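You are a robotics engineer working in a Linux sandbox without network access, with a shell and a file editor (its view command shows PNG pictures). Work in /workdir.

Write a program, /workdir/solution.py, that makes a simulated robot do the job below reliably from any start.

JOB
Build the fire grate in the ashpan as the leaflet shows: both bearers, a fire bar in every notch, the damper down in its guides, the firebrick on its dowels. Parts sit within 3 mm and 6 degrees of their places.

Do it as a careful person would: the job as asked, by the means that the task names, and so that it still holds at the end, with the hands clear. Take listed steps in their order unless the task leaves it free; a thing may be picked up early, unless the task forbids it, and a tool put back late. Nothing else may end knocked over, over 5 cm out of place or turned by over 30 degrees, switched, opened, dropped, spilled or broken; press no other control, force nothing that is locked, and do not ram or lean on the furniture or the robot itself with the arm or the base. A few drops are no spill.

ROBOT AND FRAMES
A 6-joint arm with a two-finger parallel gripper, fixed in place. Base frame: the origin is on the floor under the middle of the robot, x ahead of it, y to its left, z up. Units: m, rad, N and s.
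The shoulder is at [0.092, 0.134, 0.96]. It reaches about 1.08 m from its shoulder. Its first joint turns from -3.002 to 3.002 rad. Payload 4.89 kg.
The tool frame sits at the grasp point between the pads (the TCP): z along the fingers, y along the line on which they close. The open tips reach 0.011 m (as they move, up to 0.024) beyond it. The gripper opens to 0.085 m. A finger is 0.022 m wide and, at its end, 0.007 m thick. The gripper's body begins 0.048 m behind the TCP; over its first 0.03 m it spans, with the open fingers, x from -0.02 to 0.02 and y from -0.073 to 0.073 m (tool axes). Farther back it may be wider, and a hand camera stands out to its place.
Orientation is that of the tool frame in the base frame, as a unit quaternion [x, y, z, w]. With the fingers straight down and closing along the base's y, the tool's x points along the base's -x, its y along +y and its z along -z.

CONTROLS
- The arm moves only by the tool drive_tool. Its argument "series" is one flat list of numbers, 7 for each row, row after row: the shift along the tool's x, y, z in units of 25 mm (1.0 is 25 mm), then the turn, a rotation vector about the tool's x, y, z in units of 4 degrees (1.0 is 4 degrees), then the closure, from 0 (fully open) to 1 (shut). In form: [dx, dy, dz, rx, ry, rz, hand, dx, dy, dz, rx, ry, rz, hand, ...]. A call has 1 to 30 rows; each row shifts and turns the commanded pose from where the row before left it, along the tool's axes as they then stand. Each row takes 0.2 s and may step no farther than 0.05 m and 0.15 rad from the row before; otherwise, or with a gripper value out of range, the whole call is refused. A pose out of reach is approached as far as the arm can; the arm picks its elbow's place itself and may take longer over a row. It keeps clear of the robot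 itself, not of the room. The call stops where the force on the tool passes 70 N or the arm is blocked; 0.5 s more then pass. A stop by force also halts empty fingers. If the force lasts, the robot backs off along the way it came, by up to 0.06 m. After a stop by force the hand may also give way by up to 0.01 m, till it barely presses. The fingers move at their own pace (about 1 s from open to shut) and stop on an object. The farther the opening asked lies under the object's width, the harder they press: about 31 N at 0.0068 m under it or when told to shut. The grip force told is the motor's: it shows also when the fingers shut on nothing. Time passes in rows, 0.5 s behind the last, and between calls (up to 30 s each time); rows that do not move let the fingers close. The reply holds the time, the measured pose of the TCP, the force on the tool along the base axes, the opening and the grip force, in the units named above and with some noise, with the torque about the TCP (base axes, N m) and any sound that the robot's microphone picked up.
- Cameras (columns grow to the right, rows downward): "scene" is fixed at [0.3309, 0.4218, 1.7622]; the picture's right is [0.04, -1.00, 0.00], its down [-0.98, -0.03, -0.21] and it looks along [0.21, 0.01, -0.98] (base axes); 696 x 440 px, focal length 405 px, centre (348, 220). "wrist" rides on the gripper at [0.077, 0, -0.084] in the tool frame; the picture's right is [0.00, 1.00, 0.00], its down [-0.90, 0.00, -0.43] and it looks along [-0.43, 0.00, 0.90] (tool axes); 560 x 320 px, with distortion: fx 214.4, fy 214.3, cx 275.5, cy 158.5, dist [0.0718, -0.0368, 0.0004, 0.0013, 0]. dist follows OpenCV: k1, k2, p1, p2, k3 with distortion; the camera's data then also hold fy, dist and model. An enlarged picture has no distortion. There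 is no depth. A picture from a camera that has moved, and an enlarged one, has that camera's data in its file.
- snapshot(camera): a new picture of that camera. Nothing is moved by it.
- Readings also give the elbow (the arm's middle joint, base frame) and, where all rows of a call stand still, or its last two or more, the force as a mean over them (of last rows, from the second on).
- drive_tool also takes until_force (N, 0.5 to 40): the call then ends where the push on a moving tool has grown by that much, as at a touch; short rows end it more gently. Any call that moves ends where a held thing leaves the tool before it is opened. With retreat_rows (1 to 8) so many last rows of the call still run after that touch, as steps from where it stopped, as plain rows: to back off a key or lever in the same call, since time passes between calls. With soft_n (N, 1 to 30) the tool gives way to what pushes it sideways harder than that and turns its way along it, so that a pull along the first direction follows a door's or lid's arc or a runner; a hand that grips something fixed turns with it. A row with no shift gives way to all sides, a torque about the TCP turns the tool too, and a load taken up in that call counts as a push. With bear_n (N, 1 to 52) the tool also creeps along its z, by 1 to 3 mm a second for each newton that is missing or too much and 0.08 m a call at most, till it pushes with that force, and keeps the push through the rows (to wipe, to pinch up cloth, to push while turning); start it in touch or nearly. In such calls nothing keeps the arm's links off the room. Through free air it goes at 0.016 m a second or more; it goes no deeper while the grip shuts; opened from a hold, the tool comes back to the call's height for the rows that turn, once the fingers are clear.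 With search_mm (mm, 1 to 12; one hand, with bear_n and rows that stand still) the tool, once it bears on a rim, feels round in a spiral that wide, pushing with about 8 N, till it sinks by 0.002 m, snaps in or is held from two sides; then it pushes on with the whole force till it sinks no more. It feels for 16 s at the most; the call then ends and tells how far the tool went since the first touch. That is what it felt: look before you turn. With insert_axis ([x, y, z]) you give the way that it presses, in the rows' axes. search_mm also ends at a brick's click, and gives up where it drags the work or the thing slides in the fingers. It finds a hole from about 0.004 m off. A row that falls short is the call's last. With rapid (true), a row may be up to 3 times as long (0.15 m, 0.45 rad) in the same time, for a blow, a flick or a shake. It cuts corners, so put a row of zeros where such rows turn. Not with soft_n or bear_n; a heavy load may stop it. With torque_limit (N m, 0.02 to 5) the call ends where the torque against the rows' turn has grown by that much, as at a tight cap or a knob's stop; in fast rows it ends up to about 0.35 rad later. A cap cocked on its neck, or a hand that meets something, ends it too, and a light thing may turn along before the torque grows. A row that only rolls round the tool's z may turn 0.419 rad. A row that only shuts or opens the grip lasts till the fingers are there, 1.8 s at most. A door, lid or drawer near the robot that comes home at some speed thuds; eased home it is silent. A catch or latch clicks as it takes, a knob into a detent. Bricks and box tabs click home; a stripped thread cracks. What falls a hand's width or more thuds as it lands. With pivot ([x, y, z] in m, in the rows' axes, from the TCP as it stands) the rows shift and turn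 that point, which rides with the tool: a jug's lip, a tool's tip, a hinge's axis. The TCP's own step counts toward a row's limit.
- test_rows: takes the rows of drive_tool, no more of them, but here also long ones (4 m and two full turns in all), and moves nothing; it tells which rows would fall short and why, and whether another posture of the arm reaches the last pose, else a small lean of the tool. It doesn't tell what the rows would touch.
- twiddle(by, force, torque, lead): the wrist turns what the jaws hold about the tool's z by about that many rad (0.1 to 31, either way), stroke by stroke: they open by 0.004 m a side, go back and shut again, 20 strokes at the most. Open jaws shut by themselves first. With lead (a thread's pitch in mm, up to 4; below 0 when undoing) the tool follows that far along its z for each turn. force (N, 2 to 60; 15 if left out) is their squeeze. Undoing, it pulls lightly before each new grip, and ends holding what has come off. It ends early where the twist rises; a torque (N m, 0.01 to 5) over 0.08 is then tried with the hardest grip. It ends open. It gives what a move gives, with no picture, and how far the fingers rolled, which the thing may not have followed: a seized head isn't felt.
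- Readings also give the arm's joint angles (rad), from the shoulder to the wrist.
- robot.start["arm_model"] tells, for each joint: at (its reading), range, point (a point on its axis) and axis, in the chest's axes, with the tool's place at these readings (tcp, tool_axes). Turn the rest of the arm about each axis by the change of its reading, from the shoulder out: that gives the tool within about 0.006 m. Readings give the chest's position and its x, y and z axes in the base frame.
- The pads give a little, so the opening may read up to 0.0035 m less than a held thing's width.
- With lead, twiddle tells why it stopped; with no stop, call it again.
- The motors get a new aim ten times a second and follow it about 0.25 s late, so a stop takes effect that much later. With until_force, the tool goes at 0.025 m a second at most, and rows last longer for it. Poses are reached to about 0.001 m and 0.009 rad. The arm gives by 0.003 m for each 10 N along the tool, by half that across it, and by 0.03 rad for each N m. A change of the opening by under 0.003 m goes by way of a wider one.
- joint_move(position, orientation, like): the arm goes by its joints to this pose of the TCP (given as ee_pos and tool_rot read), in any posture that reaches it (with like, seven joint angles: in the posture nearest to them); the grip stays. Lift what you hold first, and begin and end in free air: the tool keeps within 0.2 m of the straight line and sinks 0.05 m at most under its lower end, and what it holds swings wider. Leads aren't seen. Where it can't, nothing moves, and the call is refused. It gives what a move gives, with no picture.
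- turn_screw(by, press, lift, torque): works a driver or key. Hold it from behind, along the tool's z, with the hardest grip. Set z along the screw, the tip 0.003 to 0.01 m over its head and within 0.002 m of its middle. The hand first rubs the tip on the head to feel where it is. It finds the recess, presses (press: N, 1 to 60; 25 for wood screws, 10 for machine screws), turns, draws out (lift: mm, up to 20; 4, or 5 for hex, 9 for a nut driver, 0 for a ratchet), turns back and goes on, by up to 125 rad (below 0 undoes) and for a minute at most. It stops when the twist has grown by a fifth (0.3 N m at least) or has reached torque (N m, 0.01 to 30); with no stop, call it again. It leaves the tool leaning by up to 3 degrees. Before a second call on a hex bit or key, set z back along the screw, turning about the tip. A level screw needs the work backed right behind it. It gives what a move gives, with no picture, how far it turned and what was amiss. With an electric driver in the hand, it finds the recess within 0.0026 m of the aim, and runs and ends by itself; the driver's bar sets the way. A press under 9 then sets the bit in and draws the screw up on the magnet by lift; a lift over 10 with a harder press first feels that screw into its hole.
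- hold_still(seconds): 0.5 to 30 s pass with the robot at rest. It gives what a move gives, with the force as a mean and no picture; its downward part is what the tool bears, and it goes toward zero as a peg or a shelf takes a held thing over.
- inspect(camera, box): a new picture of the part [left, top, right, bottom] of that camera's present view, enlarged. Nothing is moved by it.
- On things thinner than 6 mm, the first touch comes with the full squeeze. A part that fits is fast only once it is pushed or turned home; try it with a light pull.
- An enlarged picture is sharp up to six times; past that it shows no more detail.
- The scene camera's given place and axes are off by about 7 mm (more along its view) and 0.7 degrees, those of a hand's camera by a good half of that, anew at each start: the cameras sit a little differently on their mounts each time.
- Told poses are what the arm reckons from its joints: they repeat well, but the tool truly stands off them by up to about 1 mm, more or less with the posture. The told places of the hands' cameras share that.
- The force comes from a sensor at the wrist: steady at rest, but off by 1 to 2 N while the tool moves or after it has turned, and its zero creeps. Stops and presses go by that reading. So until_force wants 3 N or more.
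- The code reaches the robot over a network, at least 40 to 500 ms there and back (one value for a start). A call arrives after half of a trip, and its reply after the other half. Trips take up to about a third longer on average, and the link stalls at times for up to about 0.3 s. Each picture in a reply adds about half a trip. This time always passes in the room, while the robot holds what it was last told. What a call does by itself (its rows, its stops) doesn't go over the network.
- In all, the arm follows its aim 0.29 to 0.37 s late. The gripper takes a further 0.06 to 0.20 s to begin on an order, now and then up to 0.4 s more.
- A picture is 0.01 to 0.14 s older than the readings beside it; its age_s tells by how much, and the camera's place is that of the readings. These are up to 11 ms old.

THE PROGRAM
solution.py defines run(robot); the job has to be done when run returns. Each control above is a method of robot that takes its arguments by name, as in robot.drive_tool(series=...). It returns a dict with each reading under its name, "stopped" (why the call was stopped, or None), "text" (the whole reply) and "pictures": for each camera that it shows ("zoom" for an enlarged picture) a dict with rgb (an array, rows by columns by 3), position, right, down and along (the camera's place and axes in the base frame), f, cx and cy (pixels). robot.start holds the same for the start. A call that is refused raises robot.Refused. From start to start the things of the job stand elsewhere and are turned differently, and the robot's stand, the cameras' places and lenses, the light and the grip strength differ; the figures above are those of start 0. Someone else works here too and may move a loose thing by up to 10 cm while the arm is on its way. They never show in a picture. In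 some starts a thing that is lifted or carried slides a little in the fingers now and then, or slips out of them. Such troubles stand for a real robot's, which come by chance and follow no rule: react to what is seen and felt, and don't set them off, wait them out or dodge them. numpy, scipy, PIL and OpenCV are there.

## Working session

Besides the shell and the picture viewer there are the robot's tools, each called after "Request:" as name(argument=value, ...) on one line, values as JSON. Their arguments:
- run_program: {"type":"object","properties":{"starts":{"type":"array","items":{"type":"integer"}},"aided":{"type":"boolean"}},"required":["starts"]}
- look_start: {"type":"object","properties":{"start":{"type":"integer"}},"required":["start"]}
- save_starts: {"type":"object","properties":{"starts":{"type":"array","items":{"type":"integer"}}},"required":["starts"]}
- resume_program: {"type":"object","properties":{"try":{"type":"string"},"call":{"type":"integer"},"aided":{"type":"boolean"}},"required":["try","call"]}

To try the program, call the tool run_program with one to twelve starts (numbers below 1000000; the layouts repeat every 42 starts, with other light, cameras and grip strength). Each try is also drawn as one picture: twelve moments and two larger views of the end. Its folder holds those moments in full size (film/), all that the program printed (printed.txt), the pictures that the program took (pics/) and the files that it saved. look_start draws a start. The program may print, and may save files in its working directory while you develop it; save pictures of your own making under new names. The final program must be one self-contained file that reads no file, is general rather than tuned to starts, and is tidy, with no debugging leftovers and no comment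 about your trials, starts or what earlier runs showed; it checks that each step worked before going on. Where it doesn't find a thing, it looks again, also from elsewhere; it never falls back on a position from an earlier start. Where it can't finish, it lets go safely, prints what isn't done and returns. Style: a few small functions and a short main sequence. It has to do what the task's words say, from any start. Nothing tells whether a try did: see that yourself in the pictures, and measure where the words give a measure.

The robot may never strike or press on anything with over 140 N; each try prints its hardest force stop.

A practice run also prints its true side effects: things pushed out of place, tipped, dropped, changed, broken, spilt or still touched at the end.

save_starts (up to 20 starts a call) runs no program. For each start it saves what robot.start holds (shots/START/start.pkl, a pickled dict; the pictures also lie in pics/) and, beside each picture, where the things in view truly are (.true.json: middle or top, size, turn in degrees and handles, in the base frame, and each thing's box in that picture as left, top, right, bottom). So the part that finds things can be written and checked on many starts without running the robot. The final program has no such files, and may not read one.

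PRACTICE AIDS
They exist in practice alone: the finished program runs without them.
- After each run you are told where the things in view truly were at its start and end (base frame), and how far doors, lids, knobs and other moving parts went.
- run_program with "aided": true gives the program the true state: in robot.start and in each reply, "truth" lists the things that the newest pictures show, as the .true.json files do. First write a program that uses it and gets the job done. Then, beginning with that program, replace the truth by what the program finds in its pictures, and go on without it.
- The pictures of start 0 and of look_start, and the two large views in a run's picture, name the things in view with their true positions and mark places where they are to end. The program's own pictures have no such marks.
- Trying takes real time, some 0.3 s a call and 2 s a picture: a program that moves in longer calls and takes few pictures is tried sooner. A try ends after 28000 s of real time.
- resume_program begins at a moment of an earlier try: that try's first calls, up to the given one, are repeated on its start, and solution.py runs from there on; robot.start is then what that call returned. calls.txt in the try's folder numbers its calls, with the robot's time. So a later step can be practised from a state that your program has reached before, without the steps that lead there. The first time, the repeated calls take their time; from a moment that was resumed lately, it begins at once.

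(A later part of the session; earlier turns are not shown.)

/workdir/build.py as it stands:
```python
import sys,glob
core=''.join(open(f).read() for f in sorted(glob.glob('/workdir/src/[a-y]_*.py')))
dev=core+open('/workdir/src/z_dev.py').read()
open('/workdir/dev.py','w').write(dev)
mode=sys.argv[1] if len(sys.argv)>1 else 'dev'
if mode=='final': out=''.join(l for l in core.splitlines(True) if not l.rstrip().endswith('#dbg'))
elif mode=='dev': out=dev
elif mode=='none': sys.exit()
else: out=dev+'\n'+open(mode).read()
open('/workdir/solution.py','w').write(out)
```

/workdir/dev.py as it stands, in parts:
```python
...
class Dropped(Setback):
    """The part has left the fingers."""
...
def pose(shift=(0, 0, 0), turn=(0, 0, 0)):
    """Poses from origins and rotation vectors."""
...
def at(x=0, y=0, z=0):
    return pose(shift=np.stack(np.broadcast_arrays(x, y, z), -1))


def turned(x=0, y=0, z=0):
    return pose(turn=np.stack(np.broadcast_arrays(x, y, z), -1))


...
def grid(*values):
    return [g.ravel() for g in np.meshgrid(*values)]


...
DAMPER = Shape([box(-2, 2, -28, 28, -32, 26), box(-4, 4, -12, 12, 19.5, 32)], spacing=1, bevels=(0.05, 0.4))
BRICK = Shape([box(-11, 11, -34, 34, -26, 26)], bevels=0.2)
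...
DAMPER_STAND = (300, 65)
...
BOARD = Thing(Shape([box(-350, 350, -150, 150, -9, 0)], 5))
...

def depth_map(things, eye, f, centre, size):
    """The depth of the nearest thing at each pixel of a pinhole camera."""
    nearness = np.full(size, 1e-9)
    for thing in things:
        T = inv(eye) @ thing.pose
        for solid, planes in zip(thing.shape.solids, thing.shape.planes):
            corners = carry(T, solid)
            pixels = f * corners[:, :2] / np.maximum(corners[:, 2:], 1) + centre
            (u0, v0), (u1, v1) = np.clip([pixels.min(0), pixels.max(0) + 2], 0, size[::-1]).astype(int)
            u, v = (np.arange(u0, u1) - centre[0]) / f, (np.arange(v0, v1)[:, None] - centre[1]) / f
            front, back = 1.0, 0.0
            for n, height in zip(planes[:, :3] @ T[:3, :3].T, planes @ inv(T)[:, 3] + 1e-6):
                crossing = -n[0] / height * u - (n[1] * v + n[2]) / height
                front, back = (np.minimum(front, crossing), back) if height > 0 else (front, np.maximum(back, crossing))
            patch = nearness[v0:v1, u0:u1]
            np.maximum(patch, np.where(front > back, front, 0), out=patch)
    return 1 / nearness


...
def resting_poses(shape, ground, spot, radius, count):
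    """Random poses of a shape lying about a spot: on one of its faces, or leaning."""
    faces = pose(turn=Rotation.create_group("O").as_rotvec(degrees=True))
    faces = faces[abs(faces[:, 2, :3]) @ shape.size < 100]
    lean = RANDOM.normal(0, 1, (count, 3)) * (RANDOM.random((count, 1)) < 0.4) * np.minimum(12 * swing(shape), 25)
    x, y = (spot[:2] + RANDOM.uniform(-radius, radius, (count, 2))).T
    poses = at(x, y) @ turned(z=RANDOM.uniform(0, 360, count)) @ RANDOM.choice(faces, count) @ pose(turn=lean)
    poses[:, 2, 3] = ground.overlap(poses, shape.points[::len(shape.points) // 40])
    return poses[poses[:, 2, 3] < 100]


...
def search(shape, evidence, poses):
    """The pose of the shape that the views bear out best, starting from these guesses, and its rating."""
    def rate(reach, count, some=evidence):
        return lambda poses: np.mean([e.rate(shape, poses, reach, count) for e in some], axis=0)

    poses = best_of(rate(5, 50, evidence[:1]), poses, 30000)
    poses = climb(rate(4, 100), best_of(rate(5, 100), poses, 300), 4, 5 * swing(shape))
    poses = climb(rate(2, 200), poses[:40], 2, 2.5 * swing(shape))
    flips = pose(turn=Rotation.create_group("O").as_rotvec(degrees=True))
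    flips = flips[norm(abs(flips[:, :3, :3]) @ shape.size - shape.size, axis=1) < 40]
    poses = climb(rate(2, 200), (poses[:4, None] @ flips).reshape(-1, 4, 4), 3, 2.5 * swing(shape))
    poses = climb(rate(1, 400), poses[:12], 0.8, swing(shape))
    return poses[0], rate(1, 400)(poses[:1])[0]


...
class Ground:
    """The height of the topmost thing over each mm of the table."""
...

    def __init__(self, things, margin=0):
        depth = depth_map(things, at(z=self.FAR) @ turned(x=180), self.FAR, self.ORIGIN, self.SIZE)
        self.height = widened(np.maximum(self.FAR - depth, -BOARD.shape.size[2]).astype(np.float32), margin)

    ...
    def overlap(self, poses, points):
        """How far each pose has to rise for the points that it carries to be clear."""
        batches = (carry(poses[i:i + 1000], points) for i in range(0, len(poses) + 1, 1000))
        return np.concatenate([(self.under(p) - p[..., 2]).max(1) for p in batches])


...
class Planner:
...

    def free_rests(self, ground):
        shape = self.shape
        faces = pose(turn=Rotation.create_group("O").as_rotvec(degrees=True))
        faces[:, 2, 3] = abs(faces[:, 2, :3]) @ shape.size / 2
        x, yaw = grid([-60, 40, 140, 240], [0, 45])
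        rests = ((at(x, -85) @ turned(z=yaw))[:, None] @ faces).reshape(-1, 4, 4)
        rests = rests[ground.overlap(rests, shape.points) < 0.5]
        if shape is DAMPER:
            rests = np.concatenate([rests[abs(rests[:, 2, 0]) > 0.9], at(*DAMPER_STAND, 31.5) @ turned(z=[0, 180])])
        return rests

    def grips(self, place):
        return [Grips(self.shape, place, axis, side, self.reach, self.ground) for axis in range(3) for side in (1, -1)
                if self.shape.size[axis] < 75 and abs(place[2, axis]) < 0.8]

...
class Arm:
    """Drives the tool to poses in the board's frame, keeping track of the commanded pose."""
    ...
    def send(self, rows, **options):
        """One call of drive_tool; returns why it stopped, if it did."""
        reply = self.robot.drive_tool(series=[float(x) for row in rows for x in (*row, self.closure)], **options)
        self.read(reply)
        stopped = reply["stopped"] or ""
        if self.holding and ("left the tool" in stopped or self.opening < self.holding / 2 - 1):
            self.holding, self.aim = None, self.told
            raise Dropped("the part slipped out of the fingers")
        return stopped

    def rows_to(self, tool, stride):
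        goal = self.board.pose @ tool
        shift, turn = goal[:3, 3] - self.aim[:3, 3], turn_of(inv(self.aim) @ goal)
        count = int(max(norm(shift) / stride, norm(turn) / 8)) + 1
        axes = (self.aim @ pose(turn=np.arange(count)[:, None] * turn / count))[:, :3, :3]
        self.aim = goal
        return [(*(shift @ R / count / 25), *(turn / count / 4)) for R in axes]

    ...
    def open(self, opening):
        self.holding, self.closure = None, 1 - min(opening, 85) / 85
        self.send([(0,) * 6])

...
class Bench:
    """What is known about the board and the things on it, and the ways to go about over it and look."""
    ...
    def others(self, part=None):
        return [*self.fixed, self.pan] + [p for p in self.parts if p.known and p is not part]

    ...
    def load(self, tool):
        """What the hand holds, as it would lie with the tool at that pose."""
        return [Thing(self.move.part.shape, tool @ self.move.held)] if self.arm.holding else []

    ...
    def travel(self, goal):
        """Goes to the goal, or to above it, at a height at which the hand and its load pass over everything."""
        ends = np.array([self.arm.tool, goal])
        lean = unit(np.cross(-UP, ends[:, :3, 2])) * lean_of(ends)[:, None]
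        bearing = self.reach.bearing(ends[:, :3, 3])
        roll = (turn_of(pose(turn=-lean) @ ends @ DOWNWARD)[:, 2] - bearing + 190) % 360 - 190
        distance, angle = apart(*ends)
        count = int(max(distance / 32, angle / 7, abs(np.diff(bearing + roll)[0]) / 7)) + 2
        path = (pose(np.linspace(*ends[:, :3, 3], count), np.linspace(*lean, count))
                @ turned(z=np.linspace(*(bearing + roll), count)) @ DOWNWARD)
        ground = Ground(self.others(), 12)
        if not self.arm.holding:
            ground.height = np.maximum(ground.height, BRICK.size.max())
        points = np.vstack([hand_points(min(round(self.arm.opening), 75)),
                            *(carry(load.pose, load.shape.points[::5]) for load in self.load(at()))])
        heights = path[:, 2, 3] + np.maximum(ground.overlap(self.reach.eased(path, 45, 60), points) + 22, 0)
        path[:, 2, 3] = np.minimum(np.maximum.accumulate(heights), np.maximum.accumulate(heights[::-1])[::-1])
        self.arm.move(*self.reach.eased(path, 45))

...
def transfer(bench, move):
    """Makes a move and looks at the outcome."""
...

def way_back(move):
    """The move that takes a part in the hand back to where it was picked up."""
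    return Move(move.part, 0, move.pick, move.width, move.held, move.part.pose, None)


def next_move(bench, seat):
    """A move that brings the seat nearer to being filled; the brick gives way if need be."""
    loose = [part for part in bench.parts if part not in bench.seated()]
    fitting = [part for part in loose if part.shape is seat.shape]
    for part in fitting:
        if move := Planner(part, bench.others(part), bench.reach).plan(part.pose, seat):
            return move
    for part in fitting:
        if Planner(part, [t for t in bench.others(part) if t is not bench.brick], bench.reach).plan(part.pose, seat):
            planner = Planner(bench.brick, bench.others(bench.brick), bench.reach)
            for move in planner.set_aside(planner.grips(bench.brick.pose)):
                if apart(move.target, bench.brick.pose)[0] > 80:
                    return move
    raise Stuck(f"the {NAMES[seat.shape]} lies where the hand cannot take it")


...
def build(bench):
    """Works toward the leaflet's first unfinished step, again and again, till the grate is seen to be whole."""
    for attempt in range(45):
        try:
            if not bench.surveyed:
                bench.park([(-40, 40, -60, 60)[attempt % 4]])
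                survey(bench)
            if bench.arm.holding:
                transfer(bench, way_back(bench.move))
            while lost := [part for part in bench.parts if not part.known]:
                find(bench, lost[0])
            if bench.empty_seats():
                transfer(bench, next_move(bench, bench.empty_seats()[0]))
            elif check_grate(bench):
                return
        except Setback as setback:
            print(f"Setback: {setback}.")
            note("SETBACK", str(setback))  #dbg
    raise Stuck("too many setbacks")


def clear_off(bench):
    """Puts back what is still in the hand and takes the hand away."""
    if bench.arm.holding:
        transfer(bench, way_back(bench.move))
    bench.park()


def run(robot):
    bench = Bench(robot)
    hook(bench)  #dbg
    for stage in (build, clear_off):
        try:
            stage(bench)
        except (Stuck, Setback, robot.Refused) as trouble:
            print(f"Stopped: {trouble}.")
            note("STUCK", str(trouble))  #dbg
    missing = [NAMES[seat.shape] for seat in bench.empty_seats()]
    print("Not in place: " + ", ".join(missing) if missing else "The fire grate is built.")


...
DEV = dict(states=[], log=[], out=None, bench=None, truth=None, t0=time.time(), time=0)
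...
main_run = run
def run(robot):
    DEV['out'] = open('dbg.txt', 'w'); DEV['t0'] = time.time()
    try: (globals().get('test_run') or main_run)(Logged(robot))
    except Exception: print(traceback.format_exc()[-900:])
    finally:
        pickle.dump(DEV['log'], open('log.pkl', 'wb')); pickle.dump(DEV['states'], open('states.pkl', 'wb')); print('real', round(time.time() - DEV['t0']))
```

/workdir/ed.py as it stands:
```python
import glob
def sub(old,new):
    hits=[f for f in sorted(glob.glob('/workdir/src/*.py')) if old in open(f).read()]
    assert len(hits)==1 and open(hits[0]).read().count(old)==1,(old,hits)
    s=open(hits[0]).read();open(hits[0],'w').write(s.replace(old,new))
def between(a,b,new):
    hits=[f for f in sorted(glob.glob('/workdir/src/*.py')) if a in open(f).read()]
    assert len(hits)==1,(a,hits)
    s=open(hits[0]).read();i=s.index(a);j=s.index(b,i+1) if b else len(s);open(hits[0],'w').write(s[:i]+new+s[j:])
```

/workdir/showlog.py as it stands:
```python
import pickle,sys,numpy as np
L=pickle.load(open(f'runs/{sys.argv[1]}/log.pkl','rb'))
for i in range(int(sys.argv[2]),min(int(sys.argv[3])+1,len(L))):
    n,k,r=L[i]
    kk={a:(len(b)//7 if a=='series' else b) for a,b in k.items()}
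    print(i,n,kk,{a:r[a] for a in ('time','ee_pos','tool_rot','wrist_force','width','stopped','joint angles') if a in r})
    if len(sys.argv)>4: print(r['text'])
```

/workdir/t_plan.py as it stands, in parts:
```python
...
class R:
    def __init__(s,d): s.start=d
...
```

```bash
cd /workdir && cut -c1-170 runs/021_start3/dbg.txt | sed 's/^\[[0-9/]* /[/'
```

```text
[#1] PLAN 28 30.000 <7.3 0.0 23.4|-29.6 -110.4 -110.4> <40.0 -85.0 76.0|-69.3 69.3 69.3>
[#3] confirm fire bar 1 0.833 <139.6 -84.8 3.3|-89.9 -0.1 0.1> [0.73 0.91 0.83] TRUE-est [ 0.9 -1.  -0.3] yaw 0.0 tilt 90/90
[#8] lifted <139.6 -85.1 28.2|-89.9 0.0 0.0> [140.4 -85.8  28. ] 0.000 90
[#10] over <40.6 -85.5 98.2|-69.2 69.1 69.3> [ 40.7 -85.1  97. ] 82.000 90
[#11] 0.850
[#12] down <39.9 -85.3 76.8|-69.1 69.1 69.3> [ 40.7 -85.1  76. ] 89.000 90
[#14] open <39.9 -85.3 76.8|-69.1 69.1 69.3> [ 40.7 -85.1  76. ] 11.000 90
[#16] away <39.8 -85.8 101.4|-69.1 69.1 69.3> [ 40.7 -85.1  76. ] 11.000 90
[#22] confirm fire bar 3 0.754 <40.2 -84.4 75.4|-69.2 69.4 69.1> [0.89 0.76 0.75] TRUE-est [ 0.5 -0.7  0.6] yaw 11.0 tilt 90/90
[#22] PLAN fire bar 22.384 28 60.000 29.968 <3.8 -0.0 25.4|-29.6 -110.4 -110.4> <140.0 -85.0 3.5|-90.0 0.0 0.0>
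[#24] confirm fire bar 1 0.858 <40.0 -84.4 75.4|-69.2 69.4 69.1> [0.89 0.86 0.72] TRUE-est [ 0.8 -0.7  0.6] yaw 11.0 tilt 90/90
[#30] lowered -0.439 0.083 <0.0 0.0 -0.1|-0.0 0.0 0.1>
[#38] confirm fire bar 3 0.723 <139.3 -84.8 3.1|-89.9 0.3 -0.2> [0.72 0.73 0.76] TRUE-est [ 0.4 -0.3 -0.1] yaw -1.0 tilt 90/90
[#38] PLAN 28 30.000 <7.3 -0.0 23.5|-29.6 -110.4 -110.4> <40.0 -85.0 76.0|-69.3 69.3 69.3>
[#40] confirm fire bar 1 0.869 <139.0 -84.5 3.1|-89.9 0.5 -0.4> [0.72 0.91 0.87] TRUE-est [ 0.8 -0.6 -0.1] yaw -1.0 tilt 90/90
[#45] lifted <139.1 -84.8 28.5|-90.0 0.4 -0.3> [139.7 -85.1  29. ] -1.000 90
[#47] over <40.3 -85.0 97.9|-69.4 69.4 69.2> [ 40.7 -85.1  98. ] -73.000 90
[#48] 0.536
[#49] down <39.8 -85.5 76.6|-69.3 69.3 69.3> [ 40.7 -85.1  76. ] -87.000 90
[#51] open <39.8 -85.5 76.6|-69.3 69.3 69.3> [ 40.  -85.8  76. ] 14.000 90
[#53] away <39.8 -85.4 101.9|-69.2 69.4 69.2> [ 40.  -85.8  76. ] 12.000 90
[#59] confirm fire bar 3 0.745 <40.7 -85.2 75.6|-69.2 69.3 69.1> [0.81 0.8  0.74] TRUE-est [-0.6 -0.6  0.4] yaw 12.0 tilt 90/90
[#59] PLAN fire bar 22.379 28 60.000 29.924 <3.8 0.0 25.4|-29.5 -110.4 -110.4> <140.0 -85.0 3.5|-90.0 0.0 0.0>
[#61] confirm fire bar 1 0.829 <40.3 -85.3 75.6|-69.2 69.3 69.1> [0.85 0.83 0.73] TRUE-est [-0.2 -0.5  0.4] yaw 12.0 tilt 90/90
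[#67] lowered -0.299 0.230 <0.2 0.2 -0.4|0.0 0.1 -0.1>
[#75] confirm fire bar 3 0.700 <139.1 -84.7 3.3|-89.9 0.1 0.1> [0.7  0.75 0.77] TRUE-est [-0.1  0.3 -0.3] yaw 0.0 tilt 90/90
[#75] PLAN 28 30.000 <7.2 -0.0 23.3|-29.7 -110.3 -110.3> <40.0 -85.0 76.0|-69.3 69.3 69.3>
[#77] confirm fire bar 1 0.833 <138.5 -84.6 3.3|-89.9 -0.0 0.2> [0.67 0.89 0.83] TRUE-est [ 0.5  0.2 -0.3] yaw 0.0 tilt 90/90
[#82] lifted <138.7 -84.2 28.1|-89.9 0.1 0.1> [139.  -84.4  28. ] 0.000 90
[#84] over <39.8 -84.5 98.5|-69.6 69.2 69.1> [ 40.  -84.4  98. ] 12.000 90
[#85] 0.392
[#86] down <39.3 -85.3 76.4|-69.4 69.3 69.2> [ 39.3 -85.1  76. ] 8.000 90
[#88] open <39.3 -85.3 76.4|-69.4 69.3 69.2> [ 39.3 -85.1  76. ] 18.000 90
[#90] away <39.3 -86.0 101.3|-69.4 69.3 69.2> [ 39.3 -85.1  76. ] 18.000 90
[#96] confirm fire bar 3 0.770 <39.7 -84.8 75.8|-69.1 69.4 69.1> [0.84 0.77 0.77] TRUE-est [-0.3 -0.3  0.2] yaw 18.0 tilt 90/90
[#96] PLAN fire bar 22.389 28 60.000 30.005 <3.8 0.0 25.4|-29.6 -110.4 -110.4> <140.0 -85.0 3.5|-90.0 0.0 0.0>
[#98] confirm fire bar 1 0.815 <39.7 -84.9 75.8|-69.1 69.4 69.1> [0.84 0.82 0.7 ] TRUE-est [-0.4 -0.3  0.2] yaw 18.0 tilt 90/90
[#104] lowered -0.324 0.204 <-0.2 -0.2 -0.1|0.0 0.2 -0.2>
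[#112] confirm fire bar 3 0.747 <139.7 -85.3 3.5|-89.9 0.0 0.0> [0.75 0.77 0.77] TRUE-est [ 0.   0.2 -0.5] yaw 0.0 tilt 90/90
[#112] PLAN 28 30.000 <7.2 0.0 23.2|-29.6 -110.4 -110.4> <40.0 -85.0 76.0|-69.3 69.3 69.3>
[#114] confirm fire bar 1 0.841 <139.0 -85.1 3.5|-89.9 -0.2 0.2> [0.66 0.86 0.84] TRUE-est [ 0.7 -0.1 -0.5] yaw 0.0 tilt 90/90
[#119] lifted <138.3 -85.4 29.0|-89.8 -0.1 0.1> [139.  -85.8  29. ] 0.000 90
[#121] over <39.7 -85.2 99.1|-69.4 68.9 69.4> [ 39.3 -85.1  98. ] 56.000 90
[#122] 1.086
[#123] down <39.8 -85.7 77.1|-69.4 69.0 69.6> [ 40.  -85.8  76. ] 41.000 90
[#125] open <39.8 -85.7 77.1|-69.4 69.0 69.6> [ 40.7 -85.1  76. ] 179.000 90
[#127] away <39.4 -86.3 101.6|-69.4 69.0 69.6> [ 40.  -85.8  76. ] 13.000 90
[#133] confirm fire bar 3 0.733 <40.3 -85.0 75.3|-69.3 69.2 69.1> [0.87 0.8  0.73] TRUE-est [-0.2 -0.8  0.7] yaw 13.0 tilt 90/90
[#133] PLAN fire bar 22.368 28 60.000 29.842 <3.8 -0.0 25.4|-29.4 -110.5 -110.5> <140.0 -85.0 3.5|-90.0 0.0 0.0>
[#135] confirm fire bar 1 0.840 <39.6 -85.1 75.3|-69.4 69.2 69.2> [0.86 0.84 0.69] TRUE-est [ 0.5 -0.8  0.7] yaw 13.0 tilt 90/90
[#141] lowered -0.167 0.265 <0.4 -0.2 -0.5|-0.1 -0.1 -0.2>
[#149] confirm fire bar 3 0.708 <138.4 -85.3 3.7|-89.9 0.1 -0.0> [0.71 0.77 0.77] TRUE-est [-0.1  0.2 -0.7] yaw 0.0 tilt 90/90
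```

```bash
cd /workdir && cat > t.py <<'E'
import pickle,glob
for d in sorted(glob.glob('runs/0[0-2]*/log.pkl')):
    L=pickle.load(open(d,'rb'))
    for i,x in enumerate(L):
        try: n,k,r=x
        except Exception: break
        if isinstance(r,dict) and 'left the tool' in str(r.get('stopped')):
            print(d,i,len(k['series'])//7,r['stopped'],[ (L[j][2].get('time'),L[j][2].get('ee_pos'),L[j][2].get('width')) for j in (i-2,i-1,i)])
E
python3 t.py; cat slides.py | head -30
```

```text
import sys,re,glob,numpy as np
for f in sorted(glob.glob(f'runs/{sys.argv[1]}_*/dbg.txt')):
    print(f)
    for l in open(f):
        if 'PLAN' in l: name=l.split('PLAN')[1][:12]
        if ' slide ' in l and 'TRUE' in l:
            d=np.array(re.search(r'TRUE-est \[(.*?)\]',l)[1].split(),float);t=float(re.search(r'tilt (\d+)',l)[1])
            if np.linalg.norm(d)>2.6 or t>2: print(name,re.sub('<.*>','',l.strip()))
```

```bash
cd /workdir && grep -h -B3 "SETBACK.*slip" runs/01[0-3]*/dbg.txt | cut -c1-200; grep -l "SETBACK.*slip" runs/01[0-3]*/dbg.txt; python3 slides.py 013
```

```text
runs/013_start0/dbg.txt
 fire bar 6. [472/275 #120] slide 0.147 0.136 [0 2 0]  TRUE-est [-0.  -0.2 -2.6] yaw 0.0 tilt 0/0
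 fire bar 6. [479/279 #122] slide 0.179 0.159 [ 0  4 -2]  TRUE-est [ 0.5 -0.1 -3.1] yaw 0.0 tilt 0/0
 firebrick 2 [790/492 #234] slide 0.175 0.082 [0 5 0]  TRUE-est [ 0.3 -0.5 -4.6] yaw 0.0 tilt 0/0
 firebrick 2 [801/497 #236] slide 0.154 0.087 [0 5 0]  TRUE-est [ 0.1 -0.1 -4.6] yaw 0.0 tilt 0/0
 firebrick 2 [814/503 #241] slide 0.161 0.078 [0 5 0]  TRUE-est [-0.2 -0.8 -4. ] yaw 0.0 tilt 0/0
 firebrick 2 [828/511 #246] slide 0.158 0.079 [0 5 0]  TRUE-est [-0.2 -1.1 -3.9] yaw 0.0 tilt 0/0
 firebrick 2 [840/518 #251] slide 0.163 0.080 [0 5 0]  TRUE-est [ 0.1 -0.8 -4.3] yaw 0.0 tilt 0/0
 firebrick 2 [852/525 #256] slide 0.166 0.082 [0 5 0]  TRUE-est [-0.1 -0.9 -4.2] yaw 0.0 tilt 0/0
 firebrick 2 [865/532 #261] slide 0.145 0.086 [0 4 0]  TRUE-est [-0.2 -0.2 -4.3] yaw 0.0 tilt 0/0
 firebrick 2 [876/540 #266] slide 0.161 0.084 [0 5 0]  TRUE-est [-0.2 -0.9 -4.3] yaw 0.0 tilt 0/0
 firebrick 2 [893/546 #271] slide 0.155 0.067 [0 6 0]  TRUE-est [-0.2 -0.4 -4.2] yaw 0.0 tilt 0/0
runs/013_start1/dbg.txt
 damper plat [847/542 #234] slide 0.188 0.179 [-11  -4  20]  TRUE-est [-1.4 -0.   0.7] yaw 0.0 tilt 3/0
 damper plat [855/546 #236] slide 0.193 0.182 [-6  7  0]  TRUE-est [-1.8  0.1  1.1] yaw 0.0 tilt 3/0
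runs/013_start16/dbg.txt
runs/013_start17/dbg.txt
 firebrick 2 [818/499 #234] slide 0.243 0.150 [ 0 -1  0]  TRUE-est [-1.4  0.3  2.3] yaw 180.0 tilt 1/0
runs/013_start19/dbg.txt
runs/013_start20/dbg.txt
 firebrick 1 [884/573 #234] slide 0.199 0.110 [ 0 -1  0]  TRUE-est [-0.4  0.3  0.3] yaw -24.0 tilt 90/90
 firebrick 1 [896/579 #236] slide 0.166 0.088 [ 0 10 12]  TRUE-est [-0.2 -0.5  0.8] yaw -24.0 tilt 90/90
runs/013_start22/dbg.txt
runs/013_start24/dbg.txt
 firebrick 2 [904/611 #253] slide 0.251 0.043 [0 6 0]  TRUE-est [-0.9  0.2 -3.7] yaw 0.0 tilt 0/0
 firebrick 2 [914/616 #255] slide 0.265 0.071 [0 6 0]  TRUE-est [-0.9 -0.1 -3.5] yaw 0.0 tilt 0/0
 firebrick 2 [932/624 #260] slide 0.263 0.069 [0 6 0]  TRUE-est [-0.7  0.6 -3.9] yaw 0.0 tilt 0/0
 firebrick 2 [949/632 #265] slide 0.224 0.051 [-1  6  0]  TRUE-est [-0.2  0.6 -3.4] yaw -1.0 tilt 0/0
 firebrick 2 [966/640 #270] slide 0.235 0.056 [0 6 0]  TRUE-est [-0.4 -0.1 -3.9] yaw -1.0 tilt 0/0
 firebrick 2 [981/647 #275] slide 0.267 0.077 [0 6 0]  TRUE-est [-0.1 -0.1 -3.9] yaw 0.0 tilt 0/0
 firebrick 2 [997/655 #280] slide 0.242 0.068 [0 6 0]  TRUE-est [-1.1  0.1 -3.2] yaw 0.0 tilt 0/0
 firebrick 2 [1013/664 #285] slide 0.231 0.065 [1 5 0]  TRUE-est [-1.1  0.2 -3.2] yaw 0.0 tilt 0/0
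 firebrick 2 [1027/672 #290] slide 0.247 0.065 [0 6 0]  TRUE-est [-0.   0.2 -3.4] yaw 0.0 tilt 0/0
```

```bash
cd /workdir && grep -i "setback\|drop" runs/013_*/dbg.txt | cut -c1-200; for r in 013_start1 013_start19 013_start24; do n=$(grep -i -m1 "drop\|slip\|left" runs/$r/dbg.txt | sed 's/.*#\([0-9]*\).*/\1/'); python3 showlog.py $r $((n-3)) $n | sed "s/'joint angles.*//; s/'tool_rot[^]]*\], //"; done
```

```text
Traceback (most recent call last):
  File "/workdir/showlog.py", line 3, in <module>
    for i in range(int(sys.argv[2]),min(int(sys.argv[3])+1,len(L))):
                                            ~~~~~~~~^^^
IndexError: list index out of range
Traceback (most recent call last):
  File "/workdir/showlog.py", line 3, in <module>
    for i in range(int(sys.argv[2]),min(int(sys.argv[3])+1,len(L))):
                                            ~~~~~~~~^^^
IndexError: list index out of range
Traceback (most recent call last):
  File "/workdir/showlog.py", line 3, in <module>
    for i in range(int(sys.argv[2]),min(int(sys.argv[3])+1,len(L))):
                                            ~~~~~~~~^^^
IndexError: list index out of range
```

```bash
cd /workdir && cat runs/013_start{1,19,24}/printed.txt; grep -v "slide\|inhand\|PLAN\|examine\|prepick\|lowered\|tile\|board\|leaflet\|survey" runs/013_start{1,19,24}/dbg.txt | cut -c1-190
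```

```text
fire bar: the part slipped out of the fingers
The fire grate is built.
real 951
fire bar: the part slipped out of the fingers
The fire grate is built.
real 943
fire bar: the part slipped out of the fingers
The fire grate is built.
real 1054
runs/013_start1/dbg.txt:[239/87 #29] search [385.41  30.59   8.33] 40 0.169 <383.9 27.9 15.8|178.8 -18.6 1.1> TRUE-est [-0.8  1.   1.1] yaw -12.0 tilt 0/179
runs/013_start1/dbg.txt:[739/458 #200] search [-244.71 -119.78   66.68] 120 0.138 <-244.7 -119.3 14.8|3.4 -0.1 -0.1> TRUE-est [-1.5 -0.9 -1. ] yaw 0.0 tilt 0/3
runs/013_start19/dbg.txt:[222/82 #29] search [ 280.95 -106.63   24.83] 40 0.241 <280.1 -107.0 25.2|-159.9 -81.3 -0.5> TRUE-est [-0.3 -0.5  0.5] yaw 54.0 tilt 0/179
runs/013_start19/dbg.txt:[437/257 #105] search [-244.53    0.01   68.66] 120 0.119 <-245.3 0.7 13.8|-1.5 2.6 -179.7> TRUE-est [-0.5 -0.3  0.5] yaw 0.0 tilt 0/2
runs/013_start24/dbg.txt:[245/94 #29] search [ 28.88 188.02   9.1 ] 40 0.200 <26.8 186.0 15.2|-0.4 1.0 -87.5> TRUE-est [ 0.2 -0.6  3.1] yaw 92.0 tilt 0/1
runs/013_start24/dbg.txt:[555/358 #143] search [-244.99  -39.97   68.2 ] 120 0.187 <-245.9 -40.3 14.3|-8.6 0.1 -0.0> TRUE-est [ 1.4 -0.6  1.3] yaw 0.0 tilt 11/9
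```

```bash
cd /workdir && for a in "013_start1 190 194" "013_start19 95 99" "013_start24 133 137"; do python3 showlog.py $a | sed "s/'joint angles.*//; s/'tool_rot[^]]*\], //"; echo; done; python3 showlog.py 013_start1 193 193 t | tail -n +2 | cut -c1-250
```

```text
190 drive_tool {'series': 1} {'time': 438.1, 'ee_pos': [0.4251, 0.5152, 0.8341], 'wrist_force': [0.6, 0.5, -0.3], 'width': 0.0167, 'stopped': None, 
191 drive_tool {'series': 4, 'until_force': 8} {'time': 439.7, 'ee_pos': [0.4253, 0.5152, 0.8158], 'wrist_force': [-0.7, 0.0, -0.2], 'width': 0.0167, 'stopped': None, 
192 drive_tool {'series': 5, 'until_force': 5} {'time': 441.6, 'ee_pos': [0.4254, 0.5151, 0.7908], 'wrist_force': [0.2, -0.2, -0.1], 'width': 0.0167, 'stopped': None, 
193 drive_tool {'series': 1} {'time': 443.1, 'ee_pos': [0.4254, 0.515, 0.7907], 'wrist_force': [0.5, -0.3, 0.1], 'width': 0.0068, 'stopped': None, 
194 drive_tool {'series': 5} {'time': 444.9, 'ee_pos': [0.4253, 0.5152, 0.8159], 'wrist_force': [0.4, -0.6, -0.5], 'width': 0.0, 'stopped': None, 

95 drive_tool {'series': 1} {'time': 237.8, 'ee_pos': [0.4396, 0.5302, 0.8335], 'wrist_force': [0.0, 0.3, -0.2], 'width': 0.0173, 'stopped': None, 
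96 drive_tool {'series': 4, 'until_force': 8} {'time': 239.4, 'ee_pos': [0.4396, 0.5302, 0.8174], 'wrist_force': [-0.4, -0.2, 0.7], 'width': 0.0173, 'stopped': None, 
97 drive_tool {'series': 6, 'until_force': 5} {'time': 241.4, 'ee_pos': [0.4397, 0.5303, 0.7923], 'wrist_force': [0.3, 0.4, 0.0], 'width': 0.0173, 'stopped': None, 
98 drive_tool {'series': 1} {'time': 242.6, 'ee_pos': [0.4395, 0.5301, 0.7922], 'wrist_force': [-0.7, -0.4, -0.2], 'width': 0.0068, 'stopped': None, 
99 drive_tool {'series': 5} {'time': 244.4, 'ee_pos': [0.4395, 0.5299, 0.8173], 'wrist_force': [-0.2, 0.5, -1.0], 'width': 0.0, 'stopped': None, 

133 drive_tool {'series': 1} {'time': 336.3, 'ee_pos': [0.4102, 0.5024, 0.833], 'wrist_force': [-0.3, -0.2, 0.2], 'width': 0.017, 'stopped': None, 
134 drive_tool {'series': 4, 'until_force': 8} {'time': 338.1, 'ee_pos': [0.4102, 0.5026, 0.8167], 'wrist_force': [0.2, 0.1, 0.3], 'width': 0.017, 'stopped': None, 
135 drive_tool {'series': 6, 'until_force': 5} {'time': 340.2, 'ee_pos': [0.4106, 0.5028, 0.7915], 'wrist_force': [0.7, 0.5, 0.3], 'width': 0.017, 'stopped': None, 
136 drive_tool {'series': 1} {'time': 341.7, 'ee_pos': [0.4103, 0.5025, 0.7916], 'wrist_force': [-0.8, -0.5, -0.5], 'width': 0.0068, 'stopped': None, 
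137 drive_tool {'series': 5} {'time': 343.6, 'ee_pos': [0.4105, 0.503, 0.8166], 'wrist_force': [0.2, 0.4, -0.8], 'width': 0.0, 'stopped': None, 

time: 443.1
ee_pos: [0.4254, 0.515, 0.7907]
tool_rot: [0.384, 0.923, -0.001, -0.001]
wrist_force: [0.5, -0.3, 0.1]
mean force: [0.44, -0.26, 0.03]
moment: [0.08, 0.08, 0.01]
width: 0.0068
grasp_force: 30.7
joint angles: [0.74, 0.602, 0.0, 1.752, 2.351, 1.569, 1.527]
elbow: [0.2332, 0.1669, 1.3101]
joints allow a turn about the tool's z of: [1.396, -4.538]
chest position: [-0.0002, -0.0001, 0.96]
chest axes: [[1.0, 0.0, 0.0], [0.0, 1.0, 0.0], [0.0, 0.0, 1.0]]
```

```bash
cd /workdir && cat > e1.py <<'E'
from ed import *
sub('''        ground = Ground(self.others(), 12)
        if not self.arm.holding:
            ground.height = np.maximum(ground.height, BRICK.size.max())
''','''        ground = Ground(self.others() + ([] if self.arm.holding else self.parts), 12, lowest=BRICK.size[2] - 15)
''')
sub('''    def __init__(self, things, margin=0):''','''    def __init__(self, things, margin=0, lowest=-BOARD.shape.size[2]):''')
sub('''np.maximum(self.FAR - depth, -BOARD.shape.size[2])''','''np.maximum(self.FAR - depth, lowest)''')
sub('''("left the tool" in stopped or self.opening < self.holding / 2 - 1)''','''self.opening < self.holding / 2 - 1''')
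between('    def free_rests(','    def grips(self','''    def free_rests(self, ground):
        """Free places at the board's front. A long part stands on end only so that it would topple along it."""
        shape, faces = self.shape, FACES.copy()
        faces[:, 2, 3] = abs(faces[:, 2, :3]) @ shape.size / 2
        x, yaw = grid([-60, 20, 100, 180, 260], [0, 45])
        rests = ((at(x, -85) @ turned(z=yaw))[:, None] @ faces).reshape(-1, 4, 4)
        safe = (rests[:, 2, 3] < 50) | (abs(rests[:, 0, shape.size.argmin()]) > 0.9)
        rests = rests[safe & (ground.overlap(rests, shape.points) < 0.5)]
        if shape is DAMPER:
            rests = np.concatenate([rests[abs(rests[:, 2, 0]) > 0.9], at(*DAMPER_STAND, 31.5) @ turned(z=[0, 180])])
        return rests

''')
sub('''    faces = pose(turn=Rotation.create_group("O").as_rotvec(degrees=True))
    faces = faces[abs(faces[:, 2, :3]) @ shape.size < 100]''','''    faces = FACES[abs(FACES[:, 2, :3]) @ shape.size < 100]''')
sub('''    flips = pose(turn=Rotation.create_group("O").as_rotvec(degrees=True))
    flips = flips[norm(abs(flips[:, :3, :3]) @ shape.size - shape.size, axis=1) < 40]''','''    flips = FACES[norm(abs(FACES[:, :3, :3]) @ shape.size - shape.size, axis=1) < 40]''')
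sub('''def depth_map(things''','''FACES = pose(turn=Rotation.create_group("O").as_rotvec(degrees=True))


def depth_map(things''')
between('def way_back(','def next_move','''def put_back(bench):
    """Takes a part that is still in the hand back to where it was picked up."""
    if bench.arm.holding:
        bench.move.target, bench.move.seat = bench.move.part.pose, None
        transfer(bench, bench.move)


''')
sub('''            if bench.arm.holding:
                transfer(bench, way_back(bench.move))
            while''','''            put_back(bench)
            while''')
between('def clear_off','def run(','')
sub('(build, clear_off)','(build, put_back, Bench.park)')
E
python3 e1.py; cat > x_lift.py <<'E'

# practice only: lets parts fall during the lift
def test_run(robot):
    seed = int(abs(robot.start['pictures']['scene']['position'][0]) * 1e4) + 1
    rng = np.random.default_rng(seed); todo = {int(rng.integers(2)), *map(int, rng.choice(np.arange(2, 9), 3, replace=False)), 9, 10}; print('drops', todo)
    plain = Arm.move
    def move(self, *tools, **k):
        b = DEV['bench']
        if self.holding and b.move.seat and b.seats.index(b.move.seat) in todo:
            todo.remove(b.seats.index(b.move.seat))
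            rows = self.rows_to(at(*rng.normal(0, 3, 2), rng.uniform(0, 40)) @ self.tool @ pose(turn=rng.normal(0, 3, 3)), 35) + [(0,) * 6]
            self.send(rows)
            w, self.holding = self.holding, None
            self.closure = 1 - min(w + 8, 85) / 85
            self.send(self.rows_to(at(z=10) @ self.tool, 5) + [(0,) * 6] * 2); self.aim = self.told
            raise Dropped('test drop of ' + b.move.part.name)
        plain(self, *tools, **k)
    Arm.move = move
    main_run(robot)
E
python3 build.py x_lift.py; python3 t_plan.py 21 | tail -1
```

```text
firebrick <353.7 181.0 2.0|104.1 37.9 -104.1> cost 13.0 w 68 lean 37.5/52.5 <3.1 0.0 10.3|161.4 -0.0 79.6> <100.3 35.0 55.0|0.0 0.0 180.0> 1.9s
```

Request:
run_program(starts=[9,10,13,15,23,25,28,29], aided=true)

```text
start 9: the program ran to its end; ended at 1075 s after 410 calls; force stops 0; side effects: none; picture: runs/022_start9/film.png
truly, at the start (base frame, m): grate bearer middle [0.824, 0.385, 0.765], turned -45.0 degrees; grate bearer middle [0.859, 0.35, 0.765], turned -45.0 degrees; fire bar middle [0.424, 0.587, 0.763], turned -45.0 degrees; fire bar middle [0.453, 0.615, 0.763], turned -45.0 degrees; fire bar middle [0.481, 0.643, 0.763], turned -45.0 degrees; fire bar middle [0.509, 0.672, 0.763], turned -45.0 degrees; fire bar middle [0.537, 0.7, 0.763], turned -45.0 degrees; fire bar middle [0.566, 0.728, 0.763], turned -45.0 degrees; fire bar middle [0.594, 0.757, 0.763], turned -45.0 degrees; damper plate middle [0.94, 0.332, 0.781], turned -45.0 degrees; firebrick middle [0.946, 0.211, 0.766], turned 24.0 degrees
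truly, at the end (base frame, m): grate bearer middle [0.672, 0.558, 0.78], turned -45.0 degrees; grate bearer middle [0.742, 0.488, 0.78], turned -45.0 degrees; fire bar middle [0.679, 0.495, 0.791], turned 135.0 degrees; fire bar middle [0.688, 0.505, 0.791], turned 135.0 degrees; fire bar middle [0.697, 0.514, 0.791], turned 135.0 degrees; fire bar middle [0.735, 0.55, 0.791], turned -45.0 degrees; fire bar middle [0.707, 0.524, 0.791], turned 135.0 degrees; fire bar middle [0.716, 0.532, 0.791], turned 135.0 degrees; fire bar middle [0.726, 0.541, 0.791], turned 135.0 degrees; damper plate middle [0.643, 0.587, 0.785], turned 135.0 degrees; firebrick middle [0.778, 0.452, 0.805], turned -45.0 degrees
drops {0, 3, 4, 5, 9, 10}
Setback: test drop of grate bearer.
Setback: test drop of fire bar.
Setback: test drop of fire bar.
Setback: test drop of fire bar.
Setback: the fire bar has moved.
Setback: the fire bar has moved.
Setback: test drop of damper plate.
Setback: test drop of firebrick.
The fire grate is built.
real 1476

start 10: the program ran to its end; ended at 259 s after 82 calls; force stops 0; side effects: none; picture: runs/022_start10/film.png
truly, at the start (base frame, m): grate bearer middle [0.859, 0.35, 0.765], turned -45.0 degrees; grate bearer middle [0.894, 0.315, 0.765], turned -45.0 degrees; fire bar middle [0.46, 0.552, 0.763], turned -45.0 degrees; fire bar middle [0.488, 0.58, 0.763], turned -45.0 degrees; fire bar middle [0.516, 0.608, 0.763], turned -45.0 degrees; fire bar middle [0.544, 0.636, 0.763], turned -45.0 degrees; fire bar middle [0.573, 0.665, 0.763], turned -45.0 degrees; fire bar middle [0.601, 0.693, 0.763], turned -45.0 degrees; fire bar middle [0.629, 0.721, 0.763], turned -45.0 degrees; damper plate middle [0.976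, 0.297, 0.781], turned -45.0 degrees; firebrick middle [0.774, 0.214, 0.775], turned -149.0 degrees
truly, at the end (base frame, m): grate bearer middle [0.707, 0.524, 0.78], turned -45.0 degrees; grate bearer middle [0.911, 0.307, 0.759], turned 135.0 degrees; fire bar middle [0.46, 0.552, 0.763], turned -45.0 degrees; fire bar middle [0.488, 0.58, 0.763], turned -45.0 degrees; fire bar middle [0.516, 0.608, 0.763], turned -45.0 degrees; fire bar middle [0.544, 0.636, 0.763], turned -45.0 degrees; fire bar middle [0.573, 0.665, 0.763], turned -45.0 degrees; fire bar middle [0.601, 0.693, 0.763], turned -45.0 degrees; fire bar middle [0.629, 0.721, 0.763], turned -45.0 degrees; damper plate middle [0.976, 0.297, 0.781], turned -45.0 degrees; firebrick middle [0.774, 0.214, 0.775], turned -149.0 degrees
drops {1, 3, 4, 6, 9, 10}
Setback: test drop of grate bearer.
Stopped: the grate bearer lies where the hand cannot take it.
Not in place: grate bearer, fire bar, fire bar, fire bar, fire bar, fire bar, fire bar, fire bar, damper plate, firebrick
real 561

start 13: the program ran to its end; ended at 261 s after 82 calls; force stops 0; side effects: none; picture: runs/022_start13/film.png
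truly, at the start (base frame, m): grate bearer middle [0.859, 0.209, 0.765], turned -45.0 degrees; grate bearer middle [0.894, 0.173, 0.765], turned -45.0 degrees; fire bar middle [0.46, 0.41, 0.763], turned -45.0 degrees; fire bar middle [0.488, 0.438, 0.763], turned -45.0 degrees; fire bar middle [0.516, 0.467, 0.763], turned -45.0 degrees; fire bar middle [0.544, 0.495, 0.763], turned -45.0 degrees; fire bar middle [0.573, 0.523, 0.763], turned -45.0 degrees; fire bar middle [0.601, 0.552, 0.763], turned -45.0 degrees; fire bar middle [0.629, 0.58, 0.763], turned -45.0 degrees; damper plate middle [0.976, 0.156, 0.781], turned -45.0 degrees; firebrick middle [0.861, -0.003, 0.775], turned 46.0 degrees; fire grate board middle [0.718, 0.322, 0.752], turned -45.0 degrees; ashpan middle [0.748, 0.341, 0.767], turned -45.0 degrees
truly, at the end (base frame, m): grate bearer middle [0.875, 0.202, 0.76], turned 135.0 degrees; grate bearer middle [0.708, 0.382, 0.78], turned -45.0 degrees; fire bar middle [0.46, 0.41, 0.763], turned -45.0 degrees; fire bar middle [0.488, 0.438, 0.763], turned -45.0 degrees; fire bar middle [0.516, 0.467, 0.763], turned -45.0 degrees; fire bar middle [0.544, 0.495, 0.763], turned -45.0 degrees; fire bar middle [0.573, 0.523, 0.763], turned -45.0 degrees; fire bar middle [0.601, 0.552, 0.763], turned -45.0 degrees; fire bar middle [0.629, 0.58, 0.763], turned -45.0 degrees; damper plate middle [0.976, 0.156, 0.781], turned -45.0 degrees; firebrick middle [0.861, -0.003, 0.775], turned 46.0 degrees
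drops {0, 2, 3, 6, 9, 10}
Setback: test drop of grate bearer.
Stopped: the grate bearer lies where the hand cannot take it.
Not in place: grate bearer, fire bar, fire bar, fire bar, fire bar, fire bar, fire bar, fire bar, damper plate, firebrick
real 543

start 15: the program ran to its end; ended at 1080 s after 395 calls; force stops 0; side effects: none; picture: runs/022_start15/film.png
truly, at the start (base frame, m): grate bearer middle [0.894, 0.315, 0.765], turned -45.0 degrees; grate bearer middle [0.93, 0.279, 0.765], turned -45.0 degrees; fire bar middle [0.495, 0.516, 0.763], turned -45.0 degrees; fire bar middle [0.523, 0.544, 0.763], turned -45.0 degrees; fire bar middle [0.552, 0.573, 0.763], turned -45.0 degrees; fire bar middle [0.58, 0.601, 0.763], turned -45.0 degrees; fire bar middle [0.608, 0.629, 0.763], turned -45.0 degrees; fire bar middle [0.636, 0.658, 0.763], turned -45.0 degrees; fire bar middle [0.665, 0.686, 0.763], turned -45.0 degrees; damper plate middle [1.011, 0.262, 0.781], turned -45.0 degrees; firebrick middle [0.921, 0.218, 0.775], turned 134.0 degrees
truly, at the end (base frame, m): grate bearer middle [0.743, 0.488, 0.78], turned -45.0 degrees; grate bearer middle [0.814, 0.418, 0.78], turned -45.0 degrees; fire bar middle [0.751, 0.425, 0.791], turned -45.0 degrees; fire bar middle [0.806, 0.481, 0.791], turned -45.0 degrees; fire bar middle [0.797, 0.471, 0.791], turned -45.0 degrees; fire bar middle [0.787, 0.462, 0.791], turned -45.0 degrees; fire bar middle [0.779, 0.453, 0.791], turned -45.0 degrees; fire bar middle [0.769, 0.443, 0.791], turned -45.0 degrees; fire bar middle [0.76, 0.434, 0.791], turned -45.0 degrees; damper plate middle [0.714, 0.516, 0.785], turned -45.0 degrees; firebrick middle [0.849, 0.382,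 0.805], turned 135.0 degrees
drops {1, 4, 6, 8, 9, 10}
Setback: test drop of grate bearer.
Setback: test drop of fire bar.
Setback: test drop of fire bar.
Setback: test drop of fire bar.
Setback: test drop of damper plate.
Setback: test drop of firebrick.
The fire grate is built.
real 1420

start 23: the program ran to its end; ended at 1098 s after 407 calls; force stops 0; side effects: none; picture: runs/022_start23/film.png
truly, at the start (base frame, m): grate bearer middle [0.682, 0.244, 0.765], turned -45.0 degrees; grate bearer middle [0.718, 0.209, 0.765], turned -45.0 degrees; fire bar middle [0.283, 0.445, 0.763], turned -45.0 degrees; fire bar middle [0.311, 0.474, 0.763], turned -45.0 degrees; fire bar middle [0.339, 0.502, 0.763], turned -45.0 degrees; fire bar middle [0.368, 0.53, 0.763], turned -45.0 degrees; fire bar middle [0.396, 0.559, 0.763], turned -45.0 degrees; fire bar middle [0.424, 0.587, 0.763], turned -45.0 degrees; fire bar middle [0.453, 0.615, 0.763], turned -45.0 degrees; damper plate middle [0.799, 0.191, 0.781], turned -45.0 degrees; firebrick middle [0.554, 0.24, 0.775], turned 111.0 degrees; ashpan middle [0.571, 0.376, 0.767], turned -45.0 degrees; fire grate board middle [0.541, 0.357, 0.752], turned -45.0 degrees
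truly, at the end (base frame, m): grate bearer middle [0.531, 0.418, 0.78], turned -45.0 degrees; grate bearer middle [0.602, 0.347, 0.78], turned -45.0 degrees; fire bar middle [0.539, 0.354, 0.791], turned 135.0 degrees; fire bar middle [0.594, 0.41, 0.791], turned 135.0 degrees; fire bar middle [0.585, 0.4, 0.791], turned 135.0 degrees; fire bar middle [0.575, 0.391, 0.791], turned -45.0 degrees; fire bar middle [0.566, 0.382, 0.791], turned -45.0 degrees; fire bar middle [0.557, 0.373, 0.791], turned 135.0 degrees; fire bar middle [0.548, 0.363, 0.791], turned 135.0 degrees; damper plate middle [0.502, 0.446, 0.785], turned -45.0 degrees; firebrick middle [0.637, 0.311, 0.805], turned 135.0 degrees
drops {0, 2, 3, 4, 9, 10}
Setback: test drop of grate bearer.
Setback: test drop of fire bar.
Setback: test drop of fire bar.
Setback: test drop of fire bar.
Setback: test drop of damper plate.
Setback: test drop of firebrick.
The fire grate is built.
real 1429

start 25: the program ran to its end; ended at 246 s after 82 calls; force stops 0; side effects: none; picture: runs/022_start25/film.png
truly, at the start (base frame, m): grate bearer middle [0.859, 0.279, 0.765], turned -45.0 degrees; grate bearer middle [0.894, 0.244, 0.765], turned -45.0 degrees; fire bar middle [0.46, 0.481, 0.763], turned -45.0 degrees; fire bar middle [0.488, 0.509, 0.763], turned -45.0 degrees; fire bar middle [0.516, 0.537, 0.763], turned -45.0 degrees; fire bar middle [0.544, 0.566, 0.763], turned -45.0 degrees; fire bar middle [0.573, 0.594, 0.763], turned -45.0 degrees; fire bar middle [0.601, 0.622, 0.763], turned -45.0 degrees; fire bar middle [0.629, 0.651, 0.763], turned -45.0 degrees; damper plate middle [0.976, 0.226, 0.781], turned -45.0 degrees; firebrick middle [0.81, 0.1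, 0.775], turned -175.0 degrees
truly, at the end (base frame, m): grate bearer middle [0.868, 0.266, 0.76], turned 135.0 degrees; grate bearer middle [0.707, 0.453, 0.78], turned -45.0 degrees; fire bar middle [0.46, 0.481, 0.763], turned -45.0 degrees; fire bar middle [0.488, 0.509, 0.763], turned -45.0 degrees; fire bar middle [0.516, 0.537, 0.763], turned -45.0 degrees; fire bar middle [0.544, 0.566, 0.763], turned -45.0 degrees; fire bar middle [0.573, 0.594, 0.763], turned -45.0 degrees; fire bar middle [0.601, 0.622, 0.763], turned -45.0 degrees; fire bar middle [0.629, 0.651, 0.763], turned -45.0 degrees; damper plate middle [0.976, 0.226, 0.781], turned -45.0 degrees; firebrick middle [0.81, 0.1, 0.775], turned -175.0 degrees
drops {0, 2, 5, 6, 9, 10}
Setback: test drop of grate bearer.
Stopped: the grate bearer lies where the hand cannot take it.
Not in place: grate bearer, fire bar, fire bar, fire bar, fire bar, fire bar, fire bar, fire bar, damper plate, firebrick
real 541

start 28: the program ran to its end; ended at 1027 s after 397 calls; force stops 0; side effects: none; picture: runs/022_start28/film.png
truly, at the start (base frame, m): grate bearer middle [0.859, 0.209, 0.765], turned -45.0 degrees; grate bearer middle [0.894, 0.173, 0.765], turned -45.0 degrees; fire bar middle [0.46, 0.41, 0.763], turned -45.0 degrees; fire bar middle [0.488, 0.438, 0.763], turned -45.0 degrees; fire bar middle [0.516, 0.467, 0.763], turned -45.0 degrees; fire bar middle [0.544, 0.495, 0.763], turned -45.0 degrees; fire bar middle [0.573, 0.523, 0.763], turned -45.0 degrees; fire bar middle [0.601, 0.552, 0.763], turned -45.0 degrees; fire bar middle [0.629, 0.58, 0.763], turned -45.0 degrees; damper plate middle [0.976, 0.156, 0.781], turned -45.0 degrees; firebrick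 middle [0.738, 0.094, 0.775], turned -140.0 degrees
truly, at the end (base frame, m): grate bearer middle [0.707, 0.382, 0.78], turned -45.0 degrees; grate bearer middle [0.778, 0.311, 0.78], turned 135.0 degrees; fire bar middle [0.715, 0.319, 0.791], turned -45.0 degrees; fire bar middle [0.77, 0.374, 0.791], turned -45.0 degrees; fire bar middle [0.762, 0.365, 0.791], turned -45.0 degrees; fire bar middle [0.751, 0.356, 0.791], turned -45.0 degrees; fire bar middle [0.743, 0.347, 0.791], turned -45.0 degrees; fire bar middle [0.733, 0.337, 0.791], turned -45.0 degrees; fire bar middle [0.725, 0.328, 0.791], turned -45.0 degrees; damper plate middle [0.678, 0.41, 0.785], turned 135.0 degrees; firebrick middle [0.813, 0.275, 0.805], turned 135.0 degrees
drops {1, 4, 5, 7, 9, 10}
Setback: test drop of grate bearer.
Setback: test drop of fire bar.
Setback: test drop of fire bar.
Setback: test drop of fire bar.
Setback: test drop of damper plate.
Setback: test drop of firebrick.
The fire grate is built.
real 1426

start 29: the program ran to its end; ended at 2567 s after 805 calls; force stops 0; side effects: none; picture: runs/022_start29/film.png
truly, at the start (base frame, m): grate bearer middle [0.824, 0.103, 0.765], turned -45.0 degrees; grate bearer middle [0.859, 0.067, 0.765], turned -45.0 degrees; fire bar middle [0.424, 0.304, 0.763], turned -45.0 degrees; fire bar middle [0.453, 0.332, 0.763], turned -45.0 degrees; fire bar middle [0.481, 0.361, 0.763], turned -45.0 degrees; fire bar middle [0.509, 0.389, 0.763], turned -45.0 degrees; fire bar middle [0.537, 0.417, 0.763], turned -45.0 degrees; fire bar middle [0.566, 0.445, 0.763], turned -45.0 degrees; fire bar middle [0.594, 0.474, 0.763], turned -45.0 degrees; damper plate middle [0.94, 0.049, 0.781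], turned -45.0 degrees; firebrick middle [0.851, -0.079, 0.775], turned 36.0 degrees; fire grate board middle [0.682, 0.216, 0.752], turned -45.0 degrees; ashpan middle [0.713, 0.235, 0.767], turned -45.0 degrees
truly, at the end (base frame, m): grate bearer middle [0.672, 0.276, 0.78], turned -45.0 degrees; grate bearer middle [0.743, 0.205, 0.78], turned -45.0 degrees; fire bar middle [0.681, 0.213, 0.791], turned -45.0 degrees; fire bar middle [0.735, 0.269, 0.791], turned -45.0 degrees; fire bar middle [0.698, 0.231, 0.791], turned -45.0 degrees; fire bar middle [0.707, 0.241, 0.791], turned -45.0 degrees; fire bar middle [0.69, 0.221, 0.791], turned 135.0 degrees; fire bar middle [0.717, 0.25, 0.791], turned -45.0 degrees; fire bar middle [0.726, 0.259, 0.791], turned -45.0 degrees; damper plate middle [0.643, 0.304, 0.785], turned 135.0 degrees; firebrick middle [0.636, 0.14, 0.76], turned -94.0 degrees
drops {0, 2, 5, 8, 9, 10}
Setback: test drop of grate bearer.
Setback: test drop of fire bar.
Setback: something is in the fingers' way.
Setback: test drop of fire bar.
Setback: test drop of fire bar.
Setback: test drop of damper plate.
Setback: test drop of firebrick.
Stopped: too many setbacks.
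Not in place: firebrick
real 3232
```

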